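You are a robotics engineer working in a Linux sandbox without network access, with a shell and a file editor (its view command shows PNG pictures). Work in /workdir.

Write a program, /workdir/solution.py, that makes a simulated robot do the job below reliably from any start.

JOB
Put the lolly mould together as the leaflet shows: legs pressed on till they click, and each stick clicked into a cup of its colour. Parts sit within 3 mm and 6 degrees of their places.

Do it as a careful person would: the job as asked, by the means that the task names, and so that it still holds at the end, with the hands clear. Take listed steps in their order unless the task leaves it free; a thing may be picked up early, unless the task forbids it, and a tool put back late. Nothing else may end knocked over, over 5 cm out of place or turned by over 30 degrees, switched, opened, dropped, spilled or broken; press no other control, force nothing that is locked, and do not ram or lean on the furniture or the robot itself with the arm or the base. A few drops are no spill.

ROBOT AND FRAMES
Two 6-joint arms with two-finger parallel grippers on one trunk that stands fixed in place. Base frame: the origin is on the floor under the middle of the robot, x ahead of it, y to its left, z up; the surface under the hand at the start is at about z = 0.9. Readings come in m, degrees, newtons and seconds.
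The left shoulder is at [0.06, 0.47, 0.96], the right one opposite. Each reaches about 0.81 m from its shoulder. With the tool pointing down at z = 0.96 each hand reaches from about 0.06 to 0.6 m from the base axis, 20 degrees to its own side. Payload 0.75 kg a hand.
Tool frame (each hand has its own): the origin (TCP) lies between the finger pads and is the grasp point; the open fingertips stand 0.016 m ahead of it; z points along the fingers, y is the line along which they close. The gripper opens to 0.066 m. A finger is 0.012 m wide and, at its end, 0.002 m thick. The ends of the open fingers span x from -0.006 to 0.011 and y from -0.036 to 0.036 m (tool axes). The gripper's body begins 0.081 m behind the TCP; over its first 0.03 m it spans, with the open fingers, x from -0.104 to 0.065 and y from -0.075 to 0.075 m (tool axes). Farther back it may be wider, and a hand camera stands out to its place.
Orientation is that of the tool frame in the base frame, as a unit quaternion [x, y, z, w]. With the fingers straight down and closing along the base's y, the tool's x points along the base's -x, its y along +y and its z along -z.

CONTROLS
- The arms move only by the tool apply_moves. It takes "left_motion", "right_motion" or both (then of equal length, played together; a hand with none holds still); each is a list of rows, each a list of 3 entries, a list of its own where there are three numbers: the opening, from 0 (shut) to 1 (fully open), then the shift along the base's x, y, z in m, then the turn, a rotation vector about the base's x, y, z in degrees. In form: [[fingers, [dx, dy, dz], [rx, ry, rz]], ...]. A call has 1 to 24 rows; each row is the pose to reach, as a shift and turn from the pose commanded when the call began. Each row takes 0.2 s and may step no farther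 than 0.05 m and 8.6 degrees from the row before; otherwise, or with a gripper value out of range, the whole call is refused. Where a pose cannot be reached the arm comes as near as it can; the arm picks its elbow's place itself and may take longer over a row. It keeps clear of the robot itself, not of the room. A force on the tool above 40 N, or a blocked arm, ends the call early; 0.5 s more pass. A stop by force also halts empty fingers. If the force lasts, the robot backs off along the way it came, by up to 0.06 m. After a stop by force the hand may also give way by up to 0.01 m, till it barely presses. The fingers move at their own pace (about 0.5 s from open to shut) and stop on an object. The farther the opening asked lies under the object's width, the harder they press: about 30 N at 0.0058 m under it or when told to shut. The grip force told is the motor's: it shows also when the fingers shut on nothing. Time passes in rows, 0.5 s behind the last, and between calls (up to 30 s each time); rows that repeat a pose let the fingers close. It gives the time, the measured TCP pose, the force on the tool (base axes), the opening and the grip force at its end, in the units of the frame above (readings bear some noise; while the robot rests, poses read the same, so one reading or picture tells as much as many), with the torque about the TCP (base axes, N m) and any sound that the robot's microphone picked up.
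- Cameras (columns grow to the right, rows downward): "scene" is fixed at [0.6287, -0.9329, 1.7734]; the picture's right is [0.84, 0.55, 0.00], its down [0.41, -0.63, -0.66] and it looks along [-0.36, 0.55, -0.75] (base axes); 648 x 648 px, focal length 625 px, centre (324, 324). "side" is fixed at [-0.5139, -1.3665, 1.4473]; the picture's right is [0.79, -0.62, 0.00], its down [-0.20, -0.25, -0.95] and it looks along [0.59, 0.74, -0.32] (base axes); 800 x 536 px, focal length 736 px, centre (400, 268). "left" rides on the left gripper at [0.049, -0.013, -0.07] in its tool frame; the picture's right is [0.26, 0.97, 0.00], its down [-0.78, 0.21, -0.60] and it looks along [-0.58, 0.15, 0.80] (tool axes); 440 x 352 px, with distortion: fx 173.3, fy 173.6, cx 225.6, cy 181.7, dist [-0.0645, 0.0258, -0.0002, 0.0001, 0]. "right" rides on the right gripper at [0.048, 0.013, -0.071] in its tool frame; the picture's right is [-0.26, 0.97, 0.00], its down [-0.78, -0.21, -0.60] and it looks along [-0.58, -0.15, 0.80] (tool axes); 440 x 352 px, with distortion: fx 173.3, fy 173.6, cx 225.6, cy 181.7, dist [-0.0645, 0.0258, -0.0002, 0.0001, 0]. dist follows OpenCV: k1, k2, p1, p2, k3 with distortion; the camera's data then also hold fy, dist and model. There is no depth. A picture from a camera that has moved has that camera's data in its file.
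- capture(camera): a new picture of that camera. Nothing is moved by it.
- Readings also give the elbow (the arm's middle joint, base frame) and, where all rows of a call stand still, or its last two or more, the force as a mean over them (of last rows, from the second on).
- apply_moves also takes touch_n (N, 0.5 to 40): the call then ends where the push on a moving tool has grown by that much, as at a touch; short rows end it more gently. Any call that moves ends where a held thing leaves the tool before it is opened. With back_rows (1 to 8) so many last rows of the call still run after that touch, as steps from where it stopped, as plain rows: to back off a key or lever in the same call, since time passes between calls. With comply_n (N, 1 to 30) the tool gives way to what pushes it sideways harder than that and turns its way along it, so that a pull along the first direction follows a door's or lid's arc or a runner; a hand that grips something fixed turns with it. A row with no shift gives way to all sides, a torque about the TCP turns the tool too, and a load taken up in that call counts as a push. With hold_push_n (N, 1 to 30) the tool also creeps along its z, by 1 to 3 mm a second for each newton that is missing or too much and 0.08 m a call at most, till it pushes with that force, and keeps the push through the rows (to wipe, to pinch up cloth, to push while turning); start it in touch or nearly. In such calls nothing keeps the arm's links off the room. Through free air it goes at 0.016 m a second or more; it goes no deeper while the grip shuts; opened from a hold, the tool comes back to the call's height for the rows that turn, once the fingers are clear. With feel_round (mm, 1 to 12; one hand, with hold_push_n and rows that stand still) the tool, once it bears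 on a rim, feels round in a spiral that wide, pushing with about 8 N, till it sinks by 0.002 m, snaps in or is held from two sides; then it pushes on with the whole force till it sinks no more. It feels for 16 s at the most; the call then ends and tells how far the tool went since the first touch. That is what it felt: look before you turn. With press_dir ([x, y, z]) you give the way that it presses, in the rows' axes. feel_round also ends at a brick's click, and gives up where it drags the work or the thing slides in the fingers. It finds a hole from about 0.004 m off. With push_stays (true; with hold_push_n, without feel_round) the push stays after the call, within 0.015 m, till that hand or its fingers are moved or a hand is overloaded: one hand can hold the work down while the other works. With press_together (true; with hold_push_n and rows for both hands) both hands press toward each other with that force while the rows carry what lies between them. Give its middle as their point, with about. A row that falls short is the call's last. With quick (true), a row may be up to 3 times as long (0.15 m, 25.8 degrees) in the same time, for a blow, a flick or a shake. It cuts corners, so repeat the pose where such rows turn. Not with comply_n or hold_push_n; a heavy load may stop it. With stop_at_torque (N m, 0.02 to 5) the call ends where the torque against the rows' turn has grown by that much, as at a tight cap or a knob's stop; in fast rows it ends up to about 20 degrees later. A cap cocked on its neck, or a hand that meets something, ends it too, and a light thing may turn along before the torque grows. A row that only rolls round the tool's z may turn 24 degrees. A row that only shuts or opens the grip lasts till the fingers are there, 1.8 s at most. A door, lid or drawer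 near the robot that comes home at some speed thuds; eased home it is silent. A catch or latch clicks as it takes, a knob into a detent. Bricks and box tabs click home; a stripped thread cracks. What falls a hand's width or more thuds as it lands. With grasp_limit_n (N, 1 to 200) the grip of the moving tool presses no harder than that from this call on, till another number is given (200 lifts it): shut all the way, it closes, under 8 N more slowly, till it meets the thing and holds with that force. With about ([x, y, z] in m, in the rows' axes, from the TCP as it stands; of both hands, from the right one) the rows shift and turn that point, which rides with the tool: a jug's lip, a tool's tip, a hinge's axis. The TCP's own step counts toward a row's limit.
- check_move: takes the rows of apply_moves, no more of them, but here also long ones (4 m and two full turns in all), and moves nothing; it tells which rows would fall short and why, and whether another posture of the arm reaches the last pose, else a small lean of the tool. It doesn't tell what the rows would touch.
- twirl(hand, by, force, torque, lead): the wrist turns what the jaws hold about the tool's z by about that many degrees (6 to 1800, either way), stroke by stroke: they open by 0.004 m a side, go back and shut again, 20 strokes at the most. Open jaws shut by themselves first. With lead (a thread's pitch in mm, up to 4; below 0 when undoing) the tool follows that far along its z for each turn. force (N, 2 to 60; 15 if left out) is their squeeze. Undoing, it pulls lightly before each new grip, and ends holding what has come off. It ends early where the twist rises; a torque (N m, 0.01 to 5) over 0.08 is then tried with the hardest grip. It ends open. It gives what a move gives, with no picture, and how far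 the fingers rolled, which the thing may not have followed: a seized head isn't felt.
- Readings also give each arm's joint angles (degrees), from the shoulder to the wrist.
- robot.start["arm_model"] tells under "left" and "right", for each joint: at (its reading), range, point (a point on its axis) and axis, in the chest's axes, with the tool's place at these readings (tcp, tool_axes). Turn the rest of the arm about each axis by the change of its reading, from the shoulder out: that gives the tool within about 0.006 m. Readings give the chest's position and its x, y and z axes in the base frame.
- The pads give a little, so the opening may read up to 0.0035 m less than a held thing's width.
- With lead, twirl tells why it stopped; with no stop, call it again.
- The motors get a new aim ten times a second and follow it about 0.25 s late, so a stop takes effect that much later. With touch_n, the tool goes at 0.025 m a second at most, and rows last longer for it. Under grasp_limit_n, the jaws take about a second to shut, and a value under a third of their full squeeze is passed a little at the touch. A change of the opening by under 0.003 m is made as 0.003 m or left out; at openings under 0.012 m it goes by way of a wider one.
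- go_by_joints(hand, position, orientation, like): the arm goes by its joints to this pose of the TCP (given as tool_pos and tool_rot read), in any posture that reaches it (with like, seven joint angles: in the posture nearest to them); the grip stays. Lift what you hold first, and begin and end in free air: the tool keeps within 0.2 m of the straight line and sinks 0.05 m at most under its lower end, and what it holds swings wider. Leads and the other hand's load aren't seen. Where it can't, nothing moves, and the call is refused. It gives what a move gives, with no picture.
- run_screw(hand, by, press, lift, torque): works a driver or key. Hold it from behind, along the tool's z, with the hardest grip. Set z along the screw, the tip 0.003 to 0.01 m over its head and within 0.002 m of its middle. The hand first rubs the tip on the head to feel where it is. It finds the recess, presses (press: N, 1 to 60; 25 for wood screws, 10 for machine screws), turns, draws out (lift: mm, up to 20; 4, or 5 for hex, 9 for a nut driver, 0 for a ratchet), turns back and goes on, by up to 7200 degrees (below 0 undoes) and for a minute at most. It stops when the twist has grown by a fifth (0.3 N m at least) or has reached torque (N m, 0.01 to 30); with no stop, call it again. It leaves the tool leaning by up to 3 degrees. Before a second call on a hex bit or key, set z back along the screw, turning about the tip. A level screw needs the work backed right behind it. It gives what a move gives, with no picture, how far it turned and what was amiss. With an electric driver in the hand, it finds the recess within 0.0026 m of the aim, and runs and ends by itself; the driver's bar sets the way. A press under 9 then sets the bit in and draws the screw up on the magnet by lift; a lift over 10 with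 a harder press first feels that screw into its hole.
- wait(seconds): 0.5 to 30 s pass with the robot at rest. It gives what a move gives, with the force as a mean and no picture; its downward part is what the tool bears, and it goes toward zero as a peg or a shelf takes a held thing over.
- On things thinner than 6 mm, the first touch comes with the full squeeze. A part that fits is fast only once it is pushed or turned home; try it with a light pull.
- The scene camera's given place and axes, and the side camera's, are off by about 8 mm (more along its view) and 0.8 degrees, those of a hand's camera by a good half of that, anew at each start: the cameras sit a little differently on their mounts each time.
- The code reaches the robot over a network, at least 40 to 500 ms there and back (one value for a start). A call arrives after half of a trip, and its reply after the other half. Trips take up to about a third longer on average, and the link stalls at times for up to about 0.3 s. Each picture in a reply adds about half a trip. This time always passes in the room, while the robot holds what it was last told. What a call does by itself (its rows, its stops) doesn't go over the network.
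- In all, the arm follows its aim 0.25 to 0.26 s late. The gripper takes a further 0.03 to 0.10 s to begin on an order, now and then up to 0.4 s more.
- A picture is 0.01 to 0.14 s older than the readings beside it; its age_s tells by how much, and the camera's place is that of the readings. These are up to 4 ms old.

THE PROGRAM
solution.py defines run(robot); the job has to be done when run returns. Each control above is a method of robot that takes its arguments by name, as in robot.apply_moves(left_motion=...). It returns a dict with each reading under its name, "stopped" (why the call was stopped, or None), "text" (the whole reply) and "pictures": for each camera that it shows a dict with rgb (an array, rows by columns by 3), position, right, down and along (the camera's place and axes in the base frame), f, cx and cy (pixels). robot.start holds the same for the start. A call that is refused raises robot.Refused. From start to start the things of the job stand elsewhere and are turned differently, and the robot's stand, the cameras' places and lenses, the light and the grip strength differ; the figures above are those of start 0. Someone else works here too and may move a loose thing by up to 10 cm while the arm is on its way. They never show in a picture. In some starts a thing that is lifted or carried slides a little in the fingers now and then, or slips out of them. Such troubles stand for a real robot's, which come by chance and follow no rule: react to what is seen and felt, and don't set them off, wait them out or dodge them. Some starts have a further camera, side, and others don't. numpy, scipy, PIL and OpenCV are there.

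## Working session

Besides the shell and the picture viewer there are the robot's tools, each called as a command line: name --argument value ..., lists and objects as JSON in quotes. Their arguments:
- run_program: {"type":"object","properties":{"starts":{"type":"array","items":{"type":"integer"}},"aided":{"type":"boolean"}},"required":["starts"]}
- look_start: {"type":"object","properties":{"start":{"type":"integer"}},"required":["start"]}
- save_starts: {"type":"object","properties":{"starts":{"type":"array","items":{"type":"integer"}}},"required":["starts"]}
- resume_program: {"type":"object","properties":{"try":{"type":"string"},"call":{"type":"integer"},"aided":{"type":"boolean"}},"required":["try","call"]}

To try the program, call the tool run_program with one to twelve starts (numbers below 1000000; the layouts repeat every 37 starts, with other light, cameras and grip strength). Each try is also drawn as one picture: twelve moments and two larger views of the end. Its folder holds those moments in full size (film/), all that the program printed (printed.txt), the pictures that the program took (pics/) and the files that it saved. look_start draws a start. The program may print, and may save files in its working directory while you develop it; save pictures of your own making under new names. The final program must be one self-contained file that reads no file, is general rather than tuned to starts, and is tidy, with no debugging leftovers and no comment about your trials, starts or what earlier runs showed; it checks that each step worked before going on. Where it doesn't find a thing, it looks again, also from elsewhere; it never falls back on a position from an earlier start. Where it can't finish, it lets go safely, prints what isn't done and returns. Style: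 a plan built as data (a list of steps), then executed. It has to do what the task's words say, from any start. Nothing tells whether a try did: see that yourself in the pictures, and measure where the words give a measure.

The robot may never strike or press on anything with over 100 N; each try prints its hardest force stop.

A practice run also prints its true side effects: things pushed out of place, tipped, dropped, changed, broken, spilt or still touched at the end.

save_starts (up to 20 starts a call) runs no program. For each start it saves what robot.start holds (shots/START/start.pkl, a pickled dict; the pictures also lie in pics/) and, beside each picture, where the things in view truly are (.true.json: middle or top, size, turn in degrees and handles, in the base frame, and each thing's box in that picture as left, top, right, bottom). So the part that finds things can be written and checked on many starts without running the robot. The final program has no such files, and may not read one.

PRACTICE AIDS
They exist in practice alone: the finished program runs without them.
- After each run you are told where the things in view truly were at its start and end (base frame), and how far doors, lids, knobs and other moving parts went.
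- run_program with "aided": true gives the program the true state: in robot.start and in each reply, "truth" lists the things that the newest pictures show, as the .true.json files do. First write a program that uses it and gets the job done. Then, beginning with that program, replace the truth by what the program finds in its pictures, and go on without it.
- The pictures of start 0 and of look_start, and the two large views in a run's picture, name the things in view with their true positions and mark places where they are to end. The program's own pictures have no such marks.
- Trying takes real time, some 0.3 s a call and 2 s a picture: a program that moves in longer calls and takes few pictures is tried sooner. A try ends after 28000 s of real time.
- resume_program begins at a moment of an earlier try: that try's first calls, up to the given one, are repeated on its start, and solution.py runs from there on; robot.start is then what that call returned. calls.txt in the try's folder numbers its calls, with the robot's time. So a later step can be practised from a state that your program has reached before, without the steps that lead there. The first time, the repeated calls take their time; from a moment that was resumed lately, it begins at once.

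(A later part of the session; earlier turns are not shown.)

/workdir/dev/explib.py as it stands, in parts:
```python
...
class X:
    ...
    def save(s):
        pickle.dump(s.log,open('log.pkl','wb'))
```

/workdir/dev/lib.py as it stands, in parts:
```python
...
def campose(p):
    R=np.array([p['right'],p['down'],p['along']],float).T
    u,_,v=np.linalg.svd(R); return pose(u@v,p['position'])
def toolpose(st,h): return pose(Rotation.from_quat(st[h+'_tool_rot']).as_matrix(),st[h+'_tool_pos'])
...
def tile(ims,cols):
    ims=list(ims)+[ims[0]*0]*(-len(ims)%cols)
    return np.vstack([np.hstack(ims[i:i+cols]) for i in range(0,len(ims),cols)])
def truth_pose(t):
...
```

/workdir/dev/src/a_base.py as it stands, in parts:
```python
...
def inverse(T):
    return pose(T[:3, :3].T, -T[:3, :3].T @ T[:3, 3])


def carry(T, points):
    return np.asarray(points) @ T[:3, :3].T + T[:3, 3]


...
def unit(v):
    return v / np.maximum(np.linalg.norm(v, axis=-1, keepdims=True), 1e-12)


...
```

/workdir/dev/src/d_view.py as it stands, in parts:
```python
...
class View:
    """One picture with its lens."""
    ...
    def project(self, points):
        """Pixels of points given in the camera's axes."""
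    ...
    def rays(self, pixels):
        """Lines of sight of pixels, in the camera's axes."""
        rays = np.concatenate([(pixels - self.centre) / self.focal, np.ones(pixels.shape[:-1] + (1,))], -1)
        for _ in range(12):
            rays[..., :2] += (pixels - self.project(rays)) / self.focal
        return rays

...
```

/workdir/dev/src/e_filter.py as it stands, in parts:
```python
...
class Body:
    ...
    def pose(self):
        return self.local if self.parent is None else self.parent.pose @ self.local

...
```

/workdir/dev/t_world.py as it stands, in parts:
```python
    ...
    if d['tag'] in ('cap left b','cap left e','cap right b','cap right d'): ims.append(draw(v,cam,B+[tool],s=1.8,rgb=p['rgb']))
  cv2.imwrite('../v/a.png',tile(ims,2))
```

```bash
cd /workdir/dev; cat > src/f_chain.py <<'E'


# ---------------------------------------------------------------- the arm's joints

class Chain:
    """The six joints of one arm: waist, shoulder, elbow and a wrist whose three axes meet."""
    JOINTS = [0, 1, 3, 4, 5, 6]

    def __init__(self, model, chest):
        self.limits = np.array(model["range"])[self.JOINTS] * DEG
        self.points = carry(chest, np.array(model["point"])[self.JOINTS])
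        self.axes = unit(np.array(model["axis"])[self.JOINTS] @ chest[:3, :3].T)
        self.tool = chest @ pose(Rotation.from_matrix(np.array(model["tool_axes"]).T).as_matrix(), model["tcp"])
        self.points, self.axes, self.tool = self.placed(-np.array(model["at"])[self.JOINTS] * DEG)
        self.shoulder, elbow, wrist = self.points[[1, 2, 4]]
        self.wrist_in_tool = carry(inverse(self.tool), wrist)
        self.ahead = unit(np.cross(self.axes[1], UP))
        self.lengths = [np.linalg.norm(link) for link in (elbow - self.shoulder, wrist - elbow)]
        self.slopes = [np.arctan2(link[2], link @ self.ahead) for link in (elbow - self.shoulder, wrist - elbow)]

    def placed(self, angles):
        """The joints' points and axes, and the tool's pose, at these angles."""
        T, points, axes = np.eye(4), [], []
        for point, axis, angle in zip(self.points, self.axes, angles):
            points.append(carry(T, point))
            axes.append(T[:3, :3] @ axis)
            R = rot(axis * angle)
            T = T @ pose(R, point - R @ point)
        return np.array(points), np.array(axes), T @ self.tool

    def twists(self, angles):
        """The tool's motion about the base frame's origin for each joint (columns)."""
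        points, axes, _ = self.placed(angles)
        return np.vstack([axes.T, np.cross(points, axes).T])

    def solve(self, tools):
        """Joint angles for tool poses, and how far (rad) they stay from limits, a stretched arm and a straight wrist."""
        wrist = tools[..., :3, :3] @ self.wrist_in_tool + tools[..., :3, 3] - self.shoulder
        heading = np.arctan2(np.cross(self.ahead, wrist)[..., 2], wrist @ self.ahead)
        span = np.linalg.norm(wrist, axis=-1)
        upper, fore = self.lengths
        cosine = (span ** 2 - upper ** 2 - fore ** 2) / (2 * upper * fore)
        bend = np.arccos(cosine.clip(-1, 1))
        slope = np.arcsin(wrist[..., 2] / span) + np.arctan2(fore * np.sin(bend), upper + fore * np.cos(bend))
        shoulder, pitch = self.slopes[0] - slope, self.slopes[1] - slope + bend
        arm = Rotation.from_rotvec(heading[..., None] * UP) * Rotation.from_rotvec(pitch[..., None] * self.axes[1])
        basis = np.array([self.axes[3], self.axes[4], np.cross(self.axes[3], self.axes[4])])
        M = basis @ arm.inv().as_matrix() @ tools[..., :3, :3] @ self.tool[:3, :3].T @ basis.T
        angles = np.stack([heading * self.axes[0, 2], shoulder, pitch - shoulder, np.arctan2(M[..., 1, 0], -M[..., 2, 0]),
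                           np.arccos(M[..., 0, 0].clip(-1, 1)), np.arctan2(M[..., 0, 1], M[..., 0, 2])], -1)
        margin = np.minimum(angles - self.limits[:, 0], self.limits[:, 1] - angles).min(-1)
        stretch = np.where(cosine < 1, bend - 20 * DEG, 1 - cosine - 20 * DEG)
        return angles, np.minimum.reduce([margin, stretch, angles[..., 4] - 10 * DEG])
E
cat > t_play.py <<'E'
from lib import *
L=pickle.load(open('../runs/003_start0/log.pkl','rb'))
s=L[0]; chest=pose(np.array(s['chest axes']).T,s['chest position'])
C={h:Chain(s['arm_model'][h],chest) for h in HANDS}
for h in HANDS: print(C[h].points,C[h].axes,C[h].tool)
cmd={h:toolpose(s,h) for h in HANDS}
out=[]
for d in L[1:]:
    if 'rows' not in d: continue
    h=d['hand']; r=d['rows'][-1]
    cmd[h]=pose(rot(np.array(r[2])*DEG)@cmd[h][:3,:3],cmd[h][:3,3]+r[1])
    T=toolpose(d,h); q,m=C[h].solve(T); qc,_=C[h].solve(cmd[h]); qr=np.array(d[h+'_joint angles'])[Chain.JOINTS]
    F=np.array(d[h+'_wrist_force']); M=np.array(d[h+'_ft_torque'])+np.cross(T[:3,3],F)
    tau=-C[h].twists(q).T@np.r_[M,F]
    out.append(np.r_[h=='right',np.degrees(q),np.degrees(qc-q),tau])
    print(h[0],d['tag'],'ik-q %.2f'%np.abs(np.degrees(q)-qr).max(),'q',np.degrees(q).round(1),'e',np.degrees(qc-q).round(2),'tau',tau.round(2),d['stopped'] or '')
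np.save('../v/play.npy',np.array(out))
E
python3 t_play.py | cut -c1-190 | head -120
```

```text
[[0.06  0.47  0.912]
 [0.06  0.47  0.96 ]
 [0.119 0.47  1.26 ]
 [0.119 0.47  1.46 ]
 [0.12  0.47  1.56 ]
 [0.12  0.47  1.665]] [[ 0.  0. -1.]
 [ 0.  1.  0.]
 [ 0.  1.  0.]
 [ 0.  0. -1.]
 [-0.  1. -0.]
 [-0. -0. -1.]] [[ 1.     0.001 -0.001  0.119]
 [-0.001  1.     0.     0.47 ]
 [ 0.001 -0.     1.     1.76 ]
 [ 0.     0.     0.     1.   ]]
[[ 0.06  -0.47   0.912]
 [ 0.06  -0.47   0.96 ]
 [ 0.119 -0.47   1.26 ]
 [ 0.119 -0.47   1.46 ]
 [ 0.119 -0.47   1.56 ]
 [ 0.119 -0.47   1.665]] [[ 0.  0.  1.]
 [ 0.  1.  0.]
 [ 0.  1. -0.]
 [-0. -0.  1.]
 [ 0.  1. -0.]
 [-0.  0.  1.]] [[ 1.    -0.001 -0.001  0.119]
 [ 0.001  1.     0.    -0.47 ]
 [ 0.001 -0.     1.     1.76 ]
 [ 0.     0.     0.     1.   ]]
l move ik-q 0.10 q [ 60.   14.2  60.2   0.1 107.   59.7] e [-0.02  0.43 -0.53  0.06  0.   -0.  ] tau [ 0.3  -1.35 -3.14  0.15 -1.88 -0.  ] 
r move ik-q 0.12 q [46.2 -9.9 93.   0.5 96.7 46.5] e [ 0.1  -0.21  0.56 -0.41 -0.42 -0.18] tau [-0.46 -0.14  1.63 -0.3   1.13 -0.14] 
r move ik-q 0.06 q [ 46.3 -10.2  93.6   0.2  96.3  46.1] e [ 0.16 -0.04  0.45 -0.57 -0.15 -0.02] tau [-0.37 -0.3   0.66 -0.34  0.64 -0.08] 
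l move ik-q 0.15 q [54.7  1.5 84.7  0.2 94.2 54.8] e [-0.16 -0.54  0.59 -0.15 -0.43 -0.29] tau [-0.3  -0.19  2.35 -0.17  1.72 -0.04] 
l move ik-q 0.14 q [54.5  0.5 85.7  0.2 93.6 54.5] e [-0.13 -0.44  0.32 -0.28 -0.08 -0.26] tau [-0.45  0.25  2.26 -0.27  1.39 -0.08] 
l move ik-q 0.10 q [ 40.8  16.9  69.2  13.5 108.5  44. ] e [ 0.05  0.77 -0.9   0.    0.23 -0.6 ] tau [ 0.02 -0.79 -2.61  0.43 -1.5  -0.12] 
l move ik-q 0.07 q [ 40.9  18.2  67.9  14.  108.9  43.9] e [ 0.24  0.68 -0.88 -0.18  0.24 -0.67] tau [-0.22 -0.71 -2.67  0.27 -1.66 -0.09] 
l move ik-q 0.10 q [36.4 -6.3 98.6  0.6 73.5  0.3] e [ 0.45 -0.63  0.82 -1.37 -1.04  0.75] tau [ 0.01  0.2   2.58 -0.08  1.61 -0.06] 
l move ik-q 0.07 q [36.3 -7.5 99.8 -0.3 72.6  0.9] e [ 0.56 -0.48  0.71 -1.52 -0.84  1.39] tau [-0.53  0.09  2.32 -0.26  1.45  0.06] 
l move ik-q 0.10 q [57.2 15.6 73.2 -1.1 91.9 57.2] e [ 0.27  0.97 -1.43 -0.14  0.53  0.52] tau [ 0.37 -1.13 -2.93  0.18 -1.66  0.07] 
l move ik-q 0.08 q [57.2 16.3 72.2 -0.2 91.9 57.3] e [ 0.08  0.89 -1.51  0.11  0.3   0.23] tau [ 0.37 -0.78 -2.87  0.2  -1.95  0.01] 
l move ik-q 0.07 q [ 61.3  -0.6 106.5 -18.8  65.3  67.5] e [ 0.36 -0.01 -0.06 -0.42 -0.01  0.94] tau [-0.3  -0.08  2.37  0.19  1.56  0.05] 
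l move ik-q 0.10 q [ 61.7  -1.2 107.5 -19.4  65.3  68.6] e [ 0.33 -0.09 -0.06 -0.36  0.07  0.74] tau [-0.6   0.01  2.37  0.1   1.66  0.06] 
l move ik-q 0.10 q [ 61.8  -3.4  97.5 -18.2  77.7  64.8] e [ 0.2  -0.12 -1.16 -0.03  0.21 -0.17] tau [ 0.04 -1.23 -1.06 -0.17 -0.01 -0.11] 
l move ik-q 0.08 q [ 19.8 -30.2 115.7   1.5  93.1  20.1] e [ 0.61  0.27  0.85 -0.76 -0.58  0.35] tau [-0.41  0.25  1.91 -0.43  1.   -0.04] 
l move ik-q 0.14 q [ 19.7 -30.2 117.8   0.3  92.3  19.5] e [ 1.07  0.74  0.94 -1.07 -0.99  1.07] tau [-0.06  0.5   0.97 -0.15  0.05 -0.07] 
l move ik-q 0.11 q [ 19.7 -30.1 117.9   0.4  92.3  19.6] e [ 1.1   0.69  0.88 -1.11 -0.99  0.98] tau [-0.2   0.39  0.96 -0.2   0.1  -0.05] 
r move ik-q 0.10 q [32.  10.2 83.8  7.9 98.5 32.6] e [ 0.25  0.92 -0.8  -0.4   0.08 -0.29] tau [-0.35 -0.36 -2.04  0.02 -1.11 -0.13] 
r move ik-q 0.11 q [32.  11.  83.   8.1 98.8 32.2] e [ 0.26  0.94 -0.97 -0.51  0.22 -0.15] tau [-0.46 -0.45 -2.39 -0.04 -1.31 -0.15] 
r move ik-q 0.12 q [47.7  6.7 90.4  1.4 64.3 -2.6] e [ 0.73 -0.66  0.49 -1.47 -1.32  0.79] tau [ 0.21  0.18  1.64  0.04  1.06 -0.09] 
r move ik-q 0.07 q [48.3  5.3 91.6  0.6 62.9 -2.9] e [ 0.8  -0.52  0.23 -1.55 -0.91  1.79] tau [0.18 0.24 2.65 0.07 1.68 0.06] 
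r move ik-q 0.24 q [ 48.3   6.9 101.4   0.5  50.7  -1.6] e [ 0.86  0.89  0.09 -1.58 -1.13  1.71] tau [0.62 1.03 0.68 0.23 0.01 0.05] 
r move ik-q 0.13 q [ 48.4   8.3 101.5   0.6  50.1  -1.8] e [ 0.8   1.   -0.27 -1.47 -0.69  1.36] tau [-0.36  0.83  0.65 -0.17  0.05 -0.05] 
r move ik-q 0.10 q [48.4  6.9 91.8  1.1 63.1 -2. ] e [ 0.73 -0.72 -0.43 -1.72 -0.55  1.03] tau [-0.18 -1.35 -1.18 -0.14 -0.21 -0.07] 
r move ik-q 0.13 q [ 48.  -14.7 109.    0.5  84.3 -12.4] e [ 0.67 -0.11  0.86 -1.47 -1.18  0.62] tau [-0.12  0.08  1.7  -0.25  1.14 -0.14] 
r move ik-q 0.12 q [ 47.8 -13.1 118.9  -0.   73.5 -12.5] e [ 0.71  1.16  0.44 -1.52 -1.28  1.21] tau [-0.31  0.82  0.92 -0.39  0.   -0.12] 
r move ik-q 0.13 q [ 47.7 -11.5 118.8  -0.2  73.6 -12.3] e [ 0.84  0.71  0.2  -1.31 -1.49  1.29] tau [ 0.08 -0.25 -1.6   0.06 -0.8   0.06] 
r move ik-q 0.10 q [ 47.8 -11.5 118.8  -0.4  73.6 -12.2] e [ 0.8   0.72  0.21 -1.16 -1.44  1.2 ] tau [ 0.2   0.04 -0.14  0.11 -0.2   0.03] 
r move ik-q 0.08 q [ 47.7 -11.5 118.9  -0.2  73.4 -12.3] e [ 0.85  0.74  0.15 -1.35 -1.22  1.3 ] tau [-0.12  0.06  0.31 -0.09  0.07 -0.05] 
r move ik-q 0.11 q [ 40.  -12.  111.    0.1  52.   -0.3] e [ 0.68  0.44 -0.35 -2.25 -1.04  2.27] tau [-0.42 -0.32 -1.39 -0.1  -0.84  0.03] 
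r move ik-q 0.11 q [ 39.9 -12.  110.5  -0.3  51.9  -0.1] e [ 0.57  0.09 -0.3  -1.85 -1.12  2.05] tau [-0.66 -0.44 -0.75 -0.18 -0.38  0.06] 
r hyst ik-q 0.17 q [ 39.6 -12.  110.4  -0.   51.8  -0. ] e [ 0.59  0.4  -0.53 -1.92 -1.02  1.61] tau [-0.49 -0.98 -2.14 -0.18 -1.09 -0.03] 
r hyst ik-q 0.25 q [ 39.2 -12.  110.    0.4  51.9  -0.6] e [ 0.78  0.61 -0.36 -2.2  -1.13  1.91] tau [-0.13 -0.52 -1.76 -0.07 -0.97 -0.07] 
r hyst ik-q 0.19 q [ 39.  -11.7 109.7   0.5  51.9  -0.9] e [ 0.72  0.64 -0.39 -2.16 -1.14  1.84] tau [-0.11 -0.63 -2.2  -0.07 -1.24 -0.08] 
r hyst ik-q 0.10 q [ 38.8 -11.3 109.2   0.6  51.9  -1.1] e [ 0.64  0.57 -0.2  -2.06 -1.16  1.71] tau [-0.31 -0.31 -2.02 -0.14 -1.17 -0.04] 
r hyst ik-q 0.11 q [ 38.8 -11.3 109.2   0.6  51.9  -1.1] e [ 0.9   0.24  0.13 -2.22 -1.15  2.04] tau [-0.27 -0.12 -0.93 -0.14 -0.52 -0.03] 
r hyst ik-q 0.06 q [ 38.8 -11.4 109.3   0.4  51.8  -1. ] e [ 1.1   0.02  0.34 -2.19 -1.03  2.27] tau [0.5  0.05 0.68 0.24 0.42 0.06] 
r hyst ik-q 0.10 q [ 38.9 -11.4 109.3   0.4  51.8  -0.9] e [ 1.27 -0.26  0.62 -2.31 -1.02  2.49] tau [-0.27  0.1   1.55 -0.07  1.    0.08] 
r hyst ik-q 0.18 q [ 39.3 -11.5 109.4   0.   51.9  -0.3] e [ 1.09 -0.45  0.77 -2.12 -1.12  2.24] tau [0.21 0.08 2.06 0.12 1.35 0.08] 
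r hyst ik-q 0.09 q [ 39.5 -11.8 109.9  -0.1  51.8  -0.1] e [ 1.24 -0.44  0.6  -2.2  -0.97  2.38] tau [0.42 0.11 2.22 0.2  1.33 0.06] 
r hyst ik-q 0.19 q [ 39.8 -12.1 110.1  -0.1  51.8   0. ] e [ 1.19 -0.42  0.64 -2.35 -0.97  2.54] tau [ 0.45 -0.36  1.55  0.25  1.14  0.09] 
r hyst ik-q 0.22 q [ 39.9 -12.3 110.3  -0.2  51.9   0.2] e [ 1.31 -0.48  0.77 -2.44 -1.03  2.71] tau [ 0.52 -0.19  1.5   0.2   1.12  0.03] 
r hyst ik-q 0.09 q [ 40.3 -12.7 110.7  -0.6  51.8   0.8] e [ 1.12 -0.37  0.56 -2.19 -0.96  2.42] tau [0.42 0.19 2.31 0.22 1.39 0.08] 
r hyst ik-q 0.10 q [ 40.3 -12.7 110.8  -0.6  51.8   0.8] e [ 0.86 -0.06  0.24 -2.02 -0.96  2.08] tau [-0.56 -0.13  0.81 -0.16  0.62  0.03] 
r hyst ik-q 0.11 q [ 40.3 -12.7 110.7  -0.5  52.    0.9] e [ 0.6   0.17  0.06 -1.98 -1.11  1.66] tau [-0.35 -0.11 -0.59 -0.21 -0.29 -0.07] 
r hyst ik-q 0.14 q [ 40.2 -12.6 110.7  -0.4  52.    0.7] e [ 0.51  0.44 -0.19 -1.92 -1.14  1.54] tau [-0.38 -0.36 -1.58 -0.21 -0.82 -0.08] 
r hyst ik-q 0.07 q [ 39.8 -12.5 110.5  -0.1  51.9   0.2] e [ 0.61  0.56 -0.34 -1.97 -1.11  1.66] tau [-0.32 -0.32 -2.08 -0.16 -1.24 -0.05] 
r hyst ik-q 0.17 q [ 39.8 -12.3 110.3  -0.2  52.    0.4] e [ 0.91  0.61 -0.36 -2.14 -1.12  1.91] tau [ 0.49 -0.52 -2.24  0.14 -1.24 -0.03] 
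r hyst ik-q 0.08 q [ 39.9 -12.1 110.2  -0.3  51.8   0.4] e [ 1.16  0.66 -0.49 -2.16 -0.97  2.28] tau [ 0.4  -0.38 -1.96  0.15 -1.21  0.04] 
r hyst ik-q 0.08 q [ 40.2 -11.8 109.9  -0.5  51.8   0.6] e [ 1.12  0.66 -0.46 -2.19 -0.98  2.41] tau [ 0.36 -0.32 -2.1   0.19 -1.26  0.08] 
r hyst ik-q 0.15 q [ 40.5 -11.5 109.4  -0.7  51.9   1.1] e [ 1.11  0.58 -0.2  -2.23 -0.99  2.31] tau [ 0.17 -0.65 -2.57  0.08 -1.33  0.05] 
r hyst ik-q 0.13 q [ 40.5 -11.5 109.4  -0.7  51.9   1.1] e [ 0.79  0.31  0.1  -2.02 -1.04  1.9 ] tau [ 0.26 -0.28 -0.81  0.16 -0.5   0.03] 
r hyst ik-q 0.18 q [ 40.6 -11.5 109.3  -0.8  51.9   1.4] e [ 0.43  0.05  0.38 -1.74 -1.08  1.28] tau [-0.38  0.3   0.75 -0.14  0.3  -0.03] 
r hyst ik-q 0.20 q [ 40.1 -11.5 109.4  -0.2  51.8   0.5] e [ 0.66 -0.16  0.57 -2.06 -1.01  1.78] tau [-0.49 -0.23  1.01 -0.26  0.64 -0.11] 
r hyst ik-q 0.15 q [ 39.9 -11.5 109.6  -0.1  52.    0.3] e [ 0.57 -0.46  0.62 -2.   -1.16  1.63] tau [-0.58  0.14  1.83 -0.26  1.03 -0.06] 
r hyst ik-q 0.13 q [ 39.6 -11.8 109.9  -0.1  51.9   0.1] e [ 0.5  -0.36  0.56 -1.86 -1.09  1.39] tau [-0.17  0.06  1.91 -0.13  1.18 -0.1 ] 
r hyst ik-q 0.07 q [ 39.3 -12.  110.    0.2  51.9  -0.3] e [ 0.58 -0.42  0.64 -1.9  -1.12  1.48] tau [-0.28  0.13  2.04 -0.15  1.24 -0.08] 
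r hyst ik-q 0.09 q [ 38.9 -12.2 110.2   0.5  51.8  -0.8] e [ 0.59 -0.45  0.67 -1.99 -1.    1.52] tau [-0.2  -0.07  1.96 -0.15  1.32 -0.1 ] 
r hyst ik-q 0.06 q [ 38.5 -12.4 110.4   0.7  52.   -1.4] e [ 0.71 -0.47  0.69 -2.   -1.15  1.76] tau [-0.07 -0.24  1.49 -0.07  1.11 -0.05] 
r hyst ik-q 0.07 q [ 38.5 -12.4 110.5   0.7  51.9  -1.4] e [ 1.02 -0.21  0.41 -2.21 -1.13  2.15] tau [ 0.2  -0.13  1.39  0.02  1.01 -0.02] 
r hyst ik-q 0.11 q [ 38.6 -12.4 110.5   0.5  52.   -1.4] e [ 1.21  0.04  0.17 -2.25 -1.15  2.51] tau [ 0.35 -0.03 -0.17  0.18 -0.06  0.05] 
r hyst ik-q 0.05 q [ 38.9 -12.5 110.5   0.2  51.9  -0.8] e [ 1.2   0.31 -0.08 -2.16 -1.07  2.32] tau [ 0.48 -0.57 -1.26  0.24 -0.51  0.07] 
r hyst ik-q 0.11 q [ 39.2 -12.5 110.5   0.2  51.9  -0.6] e [ 1.27  0.6  -0.29 -2.36 -1.07  2.52] tau [ 0.17 -0.67 -2.36  0.11 -1.21  0.05] 
r hyst ik-q 0.18 q [ 39.1 -12.4 110.    0.3  52.2  -0.6] e [ 1.28  0.43 -0.16 -2.36 -1.03  2.51] tau [ 0.56 -0.64 -2.22  0.28 -1.06  0.08] 
r hyst ik-q 0.09 q [ 39.2 -12.4 109.9   0.1  52.5  -0.4] e [ 1.2   0.43 -0.39 -2.15 -0.86  2.29] tau [ 0.4  -0.79 -2.12  0.16 -0.94  0.03] 
r hyst ik-q 0.14 q [ 39.2 -12.4 109.5   0.2  52.8  -0.5] e [ 1.22  0.36 -0.3  -2.29 -0.81  2.39] tau [ 0.37 -0.65 -2.11  0.17 -1.05  0.06] 
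r hyst ik-q 0.07 q [ 39.3 -12.5 109.2   0.   53.2  -0.4] e [ 1.16  0.35 -0.39 -2.1  -0.79  2.2 ] tau [ 0.15 -0.77 -1.83  0.12 -0.82  0.07] 
r hyst ik-q 0.18 q [ 39.2 -12.5 109.2   0.2  53.1  -0.6] e [ 1.25  0.39 -0.03 -2.31 -1.12  2.43] tau [ 0.38 -0.26 -0.67  0.16 -0.41  0.04] 
r hyst ik-q 0.09 q [ 39.3 -12.4 109.1   0.   52.9  -0.4] e [ 1.17  0.42  0.41 -2.13 -1.28  2.29] tau [ 0.37  0.16  0.09  0.15 -0.14  0.04] 
r hyst ik-q 0.09 q [ 39.3 -12.4 109.3   0.   52.4  -0.3] e [ 1.11  0.45  0.6  -2.13 -1.21  2.18] tau [0.26 0.56 0.92 0.12 0.29 0.04] 
r hyst ik-q 0.13 q [ 39.4 -12.4 109.5  -0.   52.2  -0.2] e [ 1.03  0.51  0.71 -2.08 -1.38  2.1 ] tau [0.62 0.91 1.33 0.24 0.38 0.03] 
r hyst ik-q 0.11 q [ 39.4 -12.4 109.9  -0.   51.7  -0.2] e [ 1.07  0.53  0.58 -2.12 -1.27  2.15] tau [0.04 0.75 1.1  0.06 0.32 0.06] 
r hyst ik-q 0.11 q [ 39.4 -12.4 110.4  -0.   51.3  -0.2] e [ 1.07  0.58  0.49 -2.13 -1.23  2.18] tau [0.1  0.71 1.1  0.07 0.34 0.05] 
r hyst ik-q 0.11 q [ 39.4 -12.3 110.7  -0.   50.9  -0.2] e [ 1.06  0.6   0.45 -2.14 -1.21  2.18] tau [0.3  0.9  1.01 0.13 0.22 0.04] 
r hyst ik-q 0.14 q [ 39.4 -12.3 110.9  -0.   50.7  -0.2] e [ 1.03  0.61  0.63 -2.13 -1.41  2.16] tau [ 0.77  0.84  1.15  0.3   0.31 -0.  ] 
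r hyst ik-q 0.12 q [ 39.3 -12.3 111.    0.1  50.6  -0.3] e [ 1.09  0.52  0.2  -2.2  -0.98  2.24] tau [ 0.02  0.11 -0.65  0.03 -0.39  0.04] 
r hyst ik-q 0.09 q [ 39.4 -12.3 111.1   0.   50.9  -0.3] e [ 1.04  0.51 -0.23 -2.15 -0.82  2.23] tau [-0.16 -0.37 -1.28 -0.04 -0.55  0.06] 
r hyst ik-q 0.17 q [ 39.4 -12.3 111.   -0.1  51.2  -0.2] e [ 1.    0.42 -0.44 -2.06 -0.8   2.09] tau [-0.16 -0.73 -1.87 -0.01 -0.84  0.06] 
r hyst ik-q 0.17 q [ 39.4 -12.3 110.5  -0.1  51.6  -0.2] e [ 1.01  0.35 -0.35 -2.05 -0.82  2.08] tau [ 0.42 -1.11 -2.14  0.17 -0.87 -0.  ] 
```

```bash
cd /workdir/dev; python3 - <<'E'
from lib import *
for s in range(37):
    d=pickle.load(open(f'../shots/{s}/start.pkl','rb'))
    tj=[json.load(open(f)) for f in glob.glob(f'../shots/{s}/pics/*.true.json')]
    th={}
    for j in tj:
        for t in (j if isinstance(j,list) else j.get('things',j)):
            th[(t['name'],tuple(t['centre']))]=t
    st=[t for t in th.values() if t['name']=='mould stand'][0]; b=[t for t in th.values() if t['name']=='holder bar']
    K=truth_pose(b[0])[1] if b else None
    loose=[]
    for t in th.values():
        if t['name']=='lolly cup' and t['centre'][2]<0.941: loose.append('c(%.2f,%.2f)'%tuple(t['centre'][:2]))
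        if t['name']=='lolly stick' and t['tilt']>30: loose.append('s(%.2f,%.2f,%d)'%(*t['centre'][:2],t['yaw']))
    print(s,'st',st['centre'][:2],int(st['yaw']),'bar',b[0]['centre'][:2] if b else None,int(b[0]['yaw']) if b else '',len(th),'side' if 'side' in d['pictures'] else '',' '.join(loose))
E
```

```text
0 st [0.38, -0.247] 93 bar [0.297, 0.175] -88 16 side c(0.28,-0.10) s(0.27,-0.21,123)
1 st [0.47, -0.24] -90 bar [0.393, 0.178] -88 16 side s(0.36,-0.11,61)
2 st [0.483, -0.225] -90 bar [0.406, 0.17] -90 16 side s(0.38,-0.11,53)
3 st [0.351, -0.213] -98 bar [0.293, 0.231] -92 16 side c(0.48,0.18) c(0.25,-0.07)
4 st [0.374, -0.23] -89 bar [0.306, 0.17] -90 16 side c(0.29,-0.08)
5 st [0.416, -0.168] -90 bar [0.356, 0.27] -90 16 side c(0.30,0.08) s(0.32,-0.07,133)
6 st [0.427, -0.324] -94 bar [0.342, 0.071] -87 16 side c(0.32,-0.19) s(0.32,-0.25,137)
7 st [0.363, -0.198] -93 bar [0.28, 0.233] -90 16 side 
8 st [0.423, -0.196] -86 bar [0.344, 0.233] -90 16 side c(0.54,0.21) s(0.31,-0.09,-66)
9 st [0.362, -0.175] -89 bar [0.29, 0.227] -91 16 side c(0.48,0.20) c(0.26,-0.03) c(0.26,-0.15)
10 st [0.377, -0.241] -91 bar [0.291, 0.177] -88 16 side c(0.49,0.15) s(0.26,-0.23,-15) s(0.27,-0.11,-51)
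11 st [0.476, -0.287] -90 bar [0.406, 0.12] -90 16 side c(0.38,-0.29) s(0.36,-0.15,136)
12 st [0.442, -0.275] -78 bar [0.406, 0.17] -90 16 side 
13 st [0.42, -0.24] -90 bar [0.356, 0.17] -90 16 side c(0.32,-0.16) s(0.54,0.17,77)
14 st [0.465, -0.175] -93 bar [0.391, 0.231] -88 16 side s(0.58,0.19,-99)
15 st [0.373, -0.18] -90 bar [0.306, 0.22] -90 16 side c(0.49,0.21) s(0.24,0.02,-116) s(0.27,-0.05,180)
16 st [0.42, -0.24] -90 bar [0.356, 0.17] -90 16 side s(0.31,-0.23,68)
17 st [0.425, -0.178] -93 bar [0.341, 0.232] -92 16 side c(0.53,0.21)
18 st [0.386, -0.312] -88 bar [0.281, 0.134] -90 16 side c(0.45,0.10) s(0.29,-0.27,37)
19 st [0.337, -0.213] -89 bar [0.286, 0.222] -89 16 side c(0.26,-0.14)
20 st [0.39, -0.297] -91 bar [0.306, 0.12] -90 16 side c(0.28,-0.24) s(0.27,-0.17,-180)
21 st [0.431, -0.22] -88 bar [0.333, 0.189] -90 16 side c(0.32,-0.07) c(0.53,0.15) s(0.31,-0.16,36)
22 st [0.398, -0.279] -84 bar [0.356, 0.12] -90 16 side c(0.30,-0.14) c(0.54,0.09)
23 st [0.444, -0.307] -95 bar [0.406, 0.17] -90 16 side c(0.35,0.23)
24 st [0.47, -0.29] -90 bar [0.406, 0.12] -90 16 side s(0.37,-0.13,-150)
25 st [0.37, -0.34] -90 bar [0.284, 0.073] -88 16 side c(0.48,0.04) c(0.45,-0.43) s(0.28,-0.23,-30)
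26 st [0.365, -0.222] -93 bar [0.306, 0.17] -90 16 side c(0.27,-0.23) s(0.48,-0.29,-114)
27 st [0.381, -0.207] -87 bar [0.306, 0.22] -90 16 side c(0.48,0.19) s(0.26,-0.19,-101)
28 st [0.382, -0.24] -93 bar [0.297, 0.181] -88 16 side c(0.49,0.16) s(0.27,-0.10,129)
29 st [0.394, -0.332] -106 bar [0.356, 0.12] -90 16 side c(0.44,-0.11) s(0.53,0.12,100)
30 st [0.305, -0.172] 93 bar [0.298, 0.226] -89 16 side c(0.40,-0.07) s(0.48,0.21,-90)
31 st [0.377, -0.332] -90 bar [0.287, 0.14] -91 16 side c(0.48,0.11) c(0.28,-0.12)
32 st [0.536, -0.145] -88 bar [0.456, 0.27] -90 16 side s(0.42,-0.03,-176)
33 st [0.371, -0.291] -89 bar [0.293, 0.128] -93 16 side c(0.49,0.11) c(0.28,-0.15) s(0.26,-0.34,-85)
34 st [0.419, -0.191] -94 bar [0.356, 0.22] -90 16 side c(0.31,-0.13) c(0.53,0.19)
35 st [0.366, -0.286] -92 bar [0.306, 0.12] -90 16 side c(0.48,0.10)
36 st [0.279, -0.224] 91 bar [0.301, 0.229] -90 16 side c(0.49,0.19) c(0.40,-0.03) s(0.43,-0.23,130)
```

View /workdir/start0/pics/000_side.png

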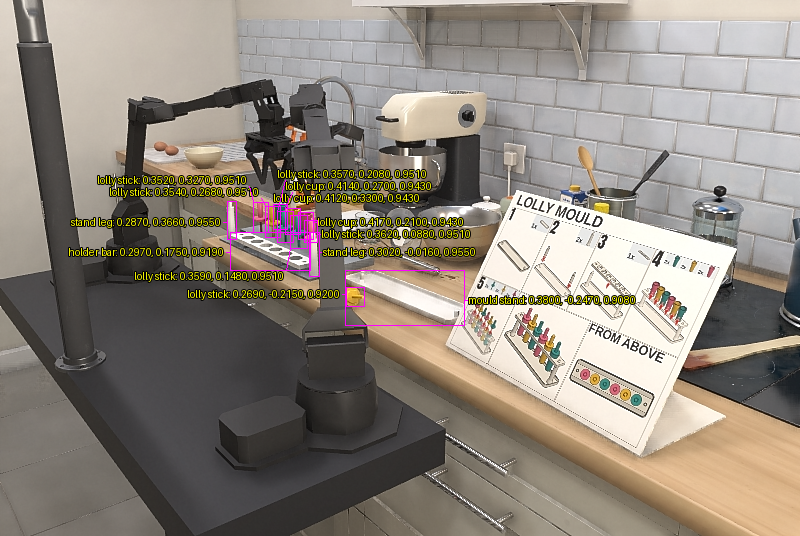

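```bash
cd /workdir/dev; python3 - <<'E'
from lib import *
d=pickle.load(open('../shots/0/start.pkl','rb'))
p=d['pictures']['side']; v=View(p); C=campose(p)
def ray(px): return C[:3,:3]@v.rays(np.array(px,float))
for n,px in dict(bl=(445,345),br=(637,455),back=(725,417)).items():
    r=ray(px); print(n,C[:3,3]+r*(0.9-C[2,3])/r[2])
for n,px,y in (('tl',(515,191),-0.46),('tr',(738,247),-0.88)):
    for yy in (y-.02,y,y+.02):
        r=ray(px); print(n,C[:3,3]+r*(yy-C[1,3])/r[1])
ims=[]
for s in (0,5,12,18,23,25,29,32,36):
    d=pickle.load(open(f'../shots/{s}/start.pkl','rb'))
    p=d['pictures']['scene']; v=View(p); C=campose(p)
    th=[t for f in glob.glob(f'../shots/{s}/pics/*scene.true.json') for t in (lambda j:j if isinstance(j,list) else j['things'])(json.load(open(f)))]
    K=[truth_pose(t)[1] for t in th if t['name']=='holder bar'][0]; K[2,3]=0.9
    im=np.ascontiguousarray(p['rgb'][...,::-1])
    P=np.array([[635,-5,0],[635,95,260],[1055,95,260],[1055,-5,0]])*MM
    px=v.project(carry(inverse(C)@K,P)); cv2.polylines(im,[px.astype(np.int32)],True,(0,0,255),1)
    cv2.putText(im,str(s),(5,30),0,1,(0,0,255),2)
    ims.append(cv2.resize(im,(420,420),interpolation=cv2.INTER_AREA))
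cv2.imwrite('../v/a.png',tile(ims,3))
E
```

```text
bl [ 0.288 -0.477  0.9  ]
br [ 0.257 -0.896  0.9  ]
back [ 0.442 -0.916  0.9  ]
tl [ 0.445 -0.48   1.158]
tl [ 0.467 -0.46   1.151]
tl [ 0.489 -0.44   1.145]
tr [ 0.436 -0.9    1.156]
tr [ 0.477 -0.88   1.143]
tr [ 0.518 -0.86   1.131]
```

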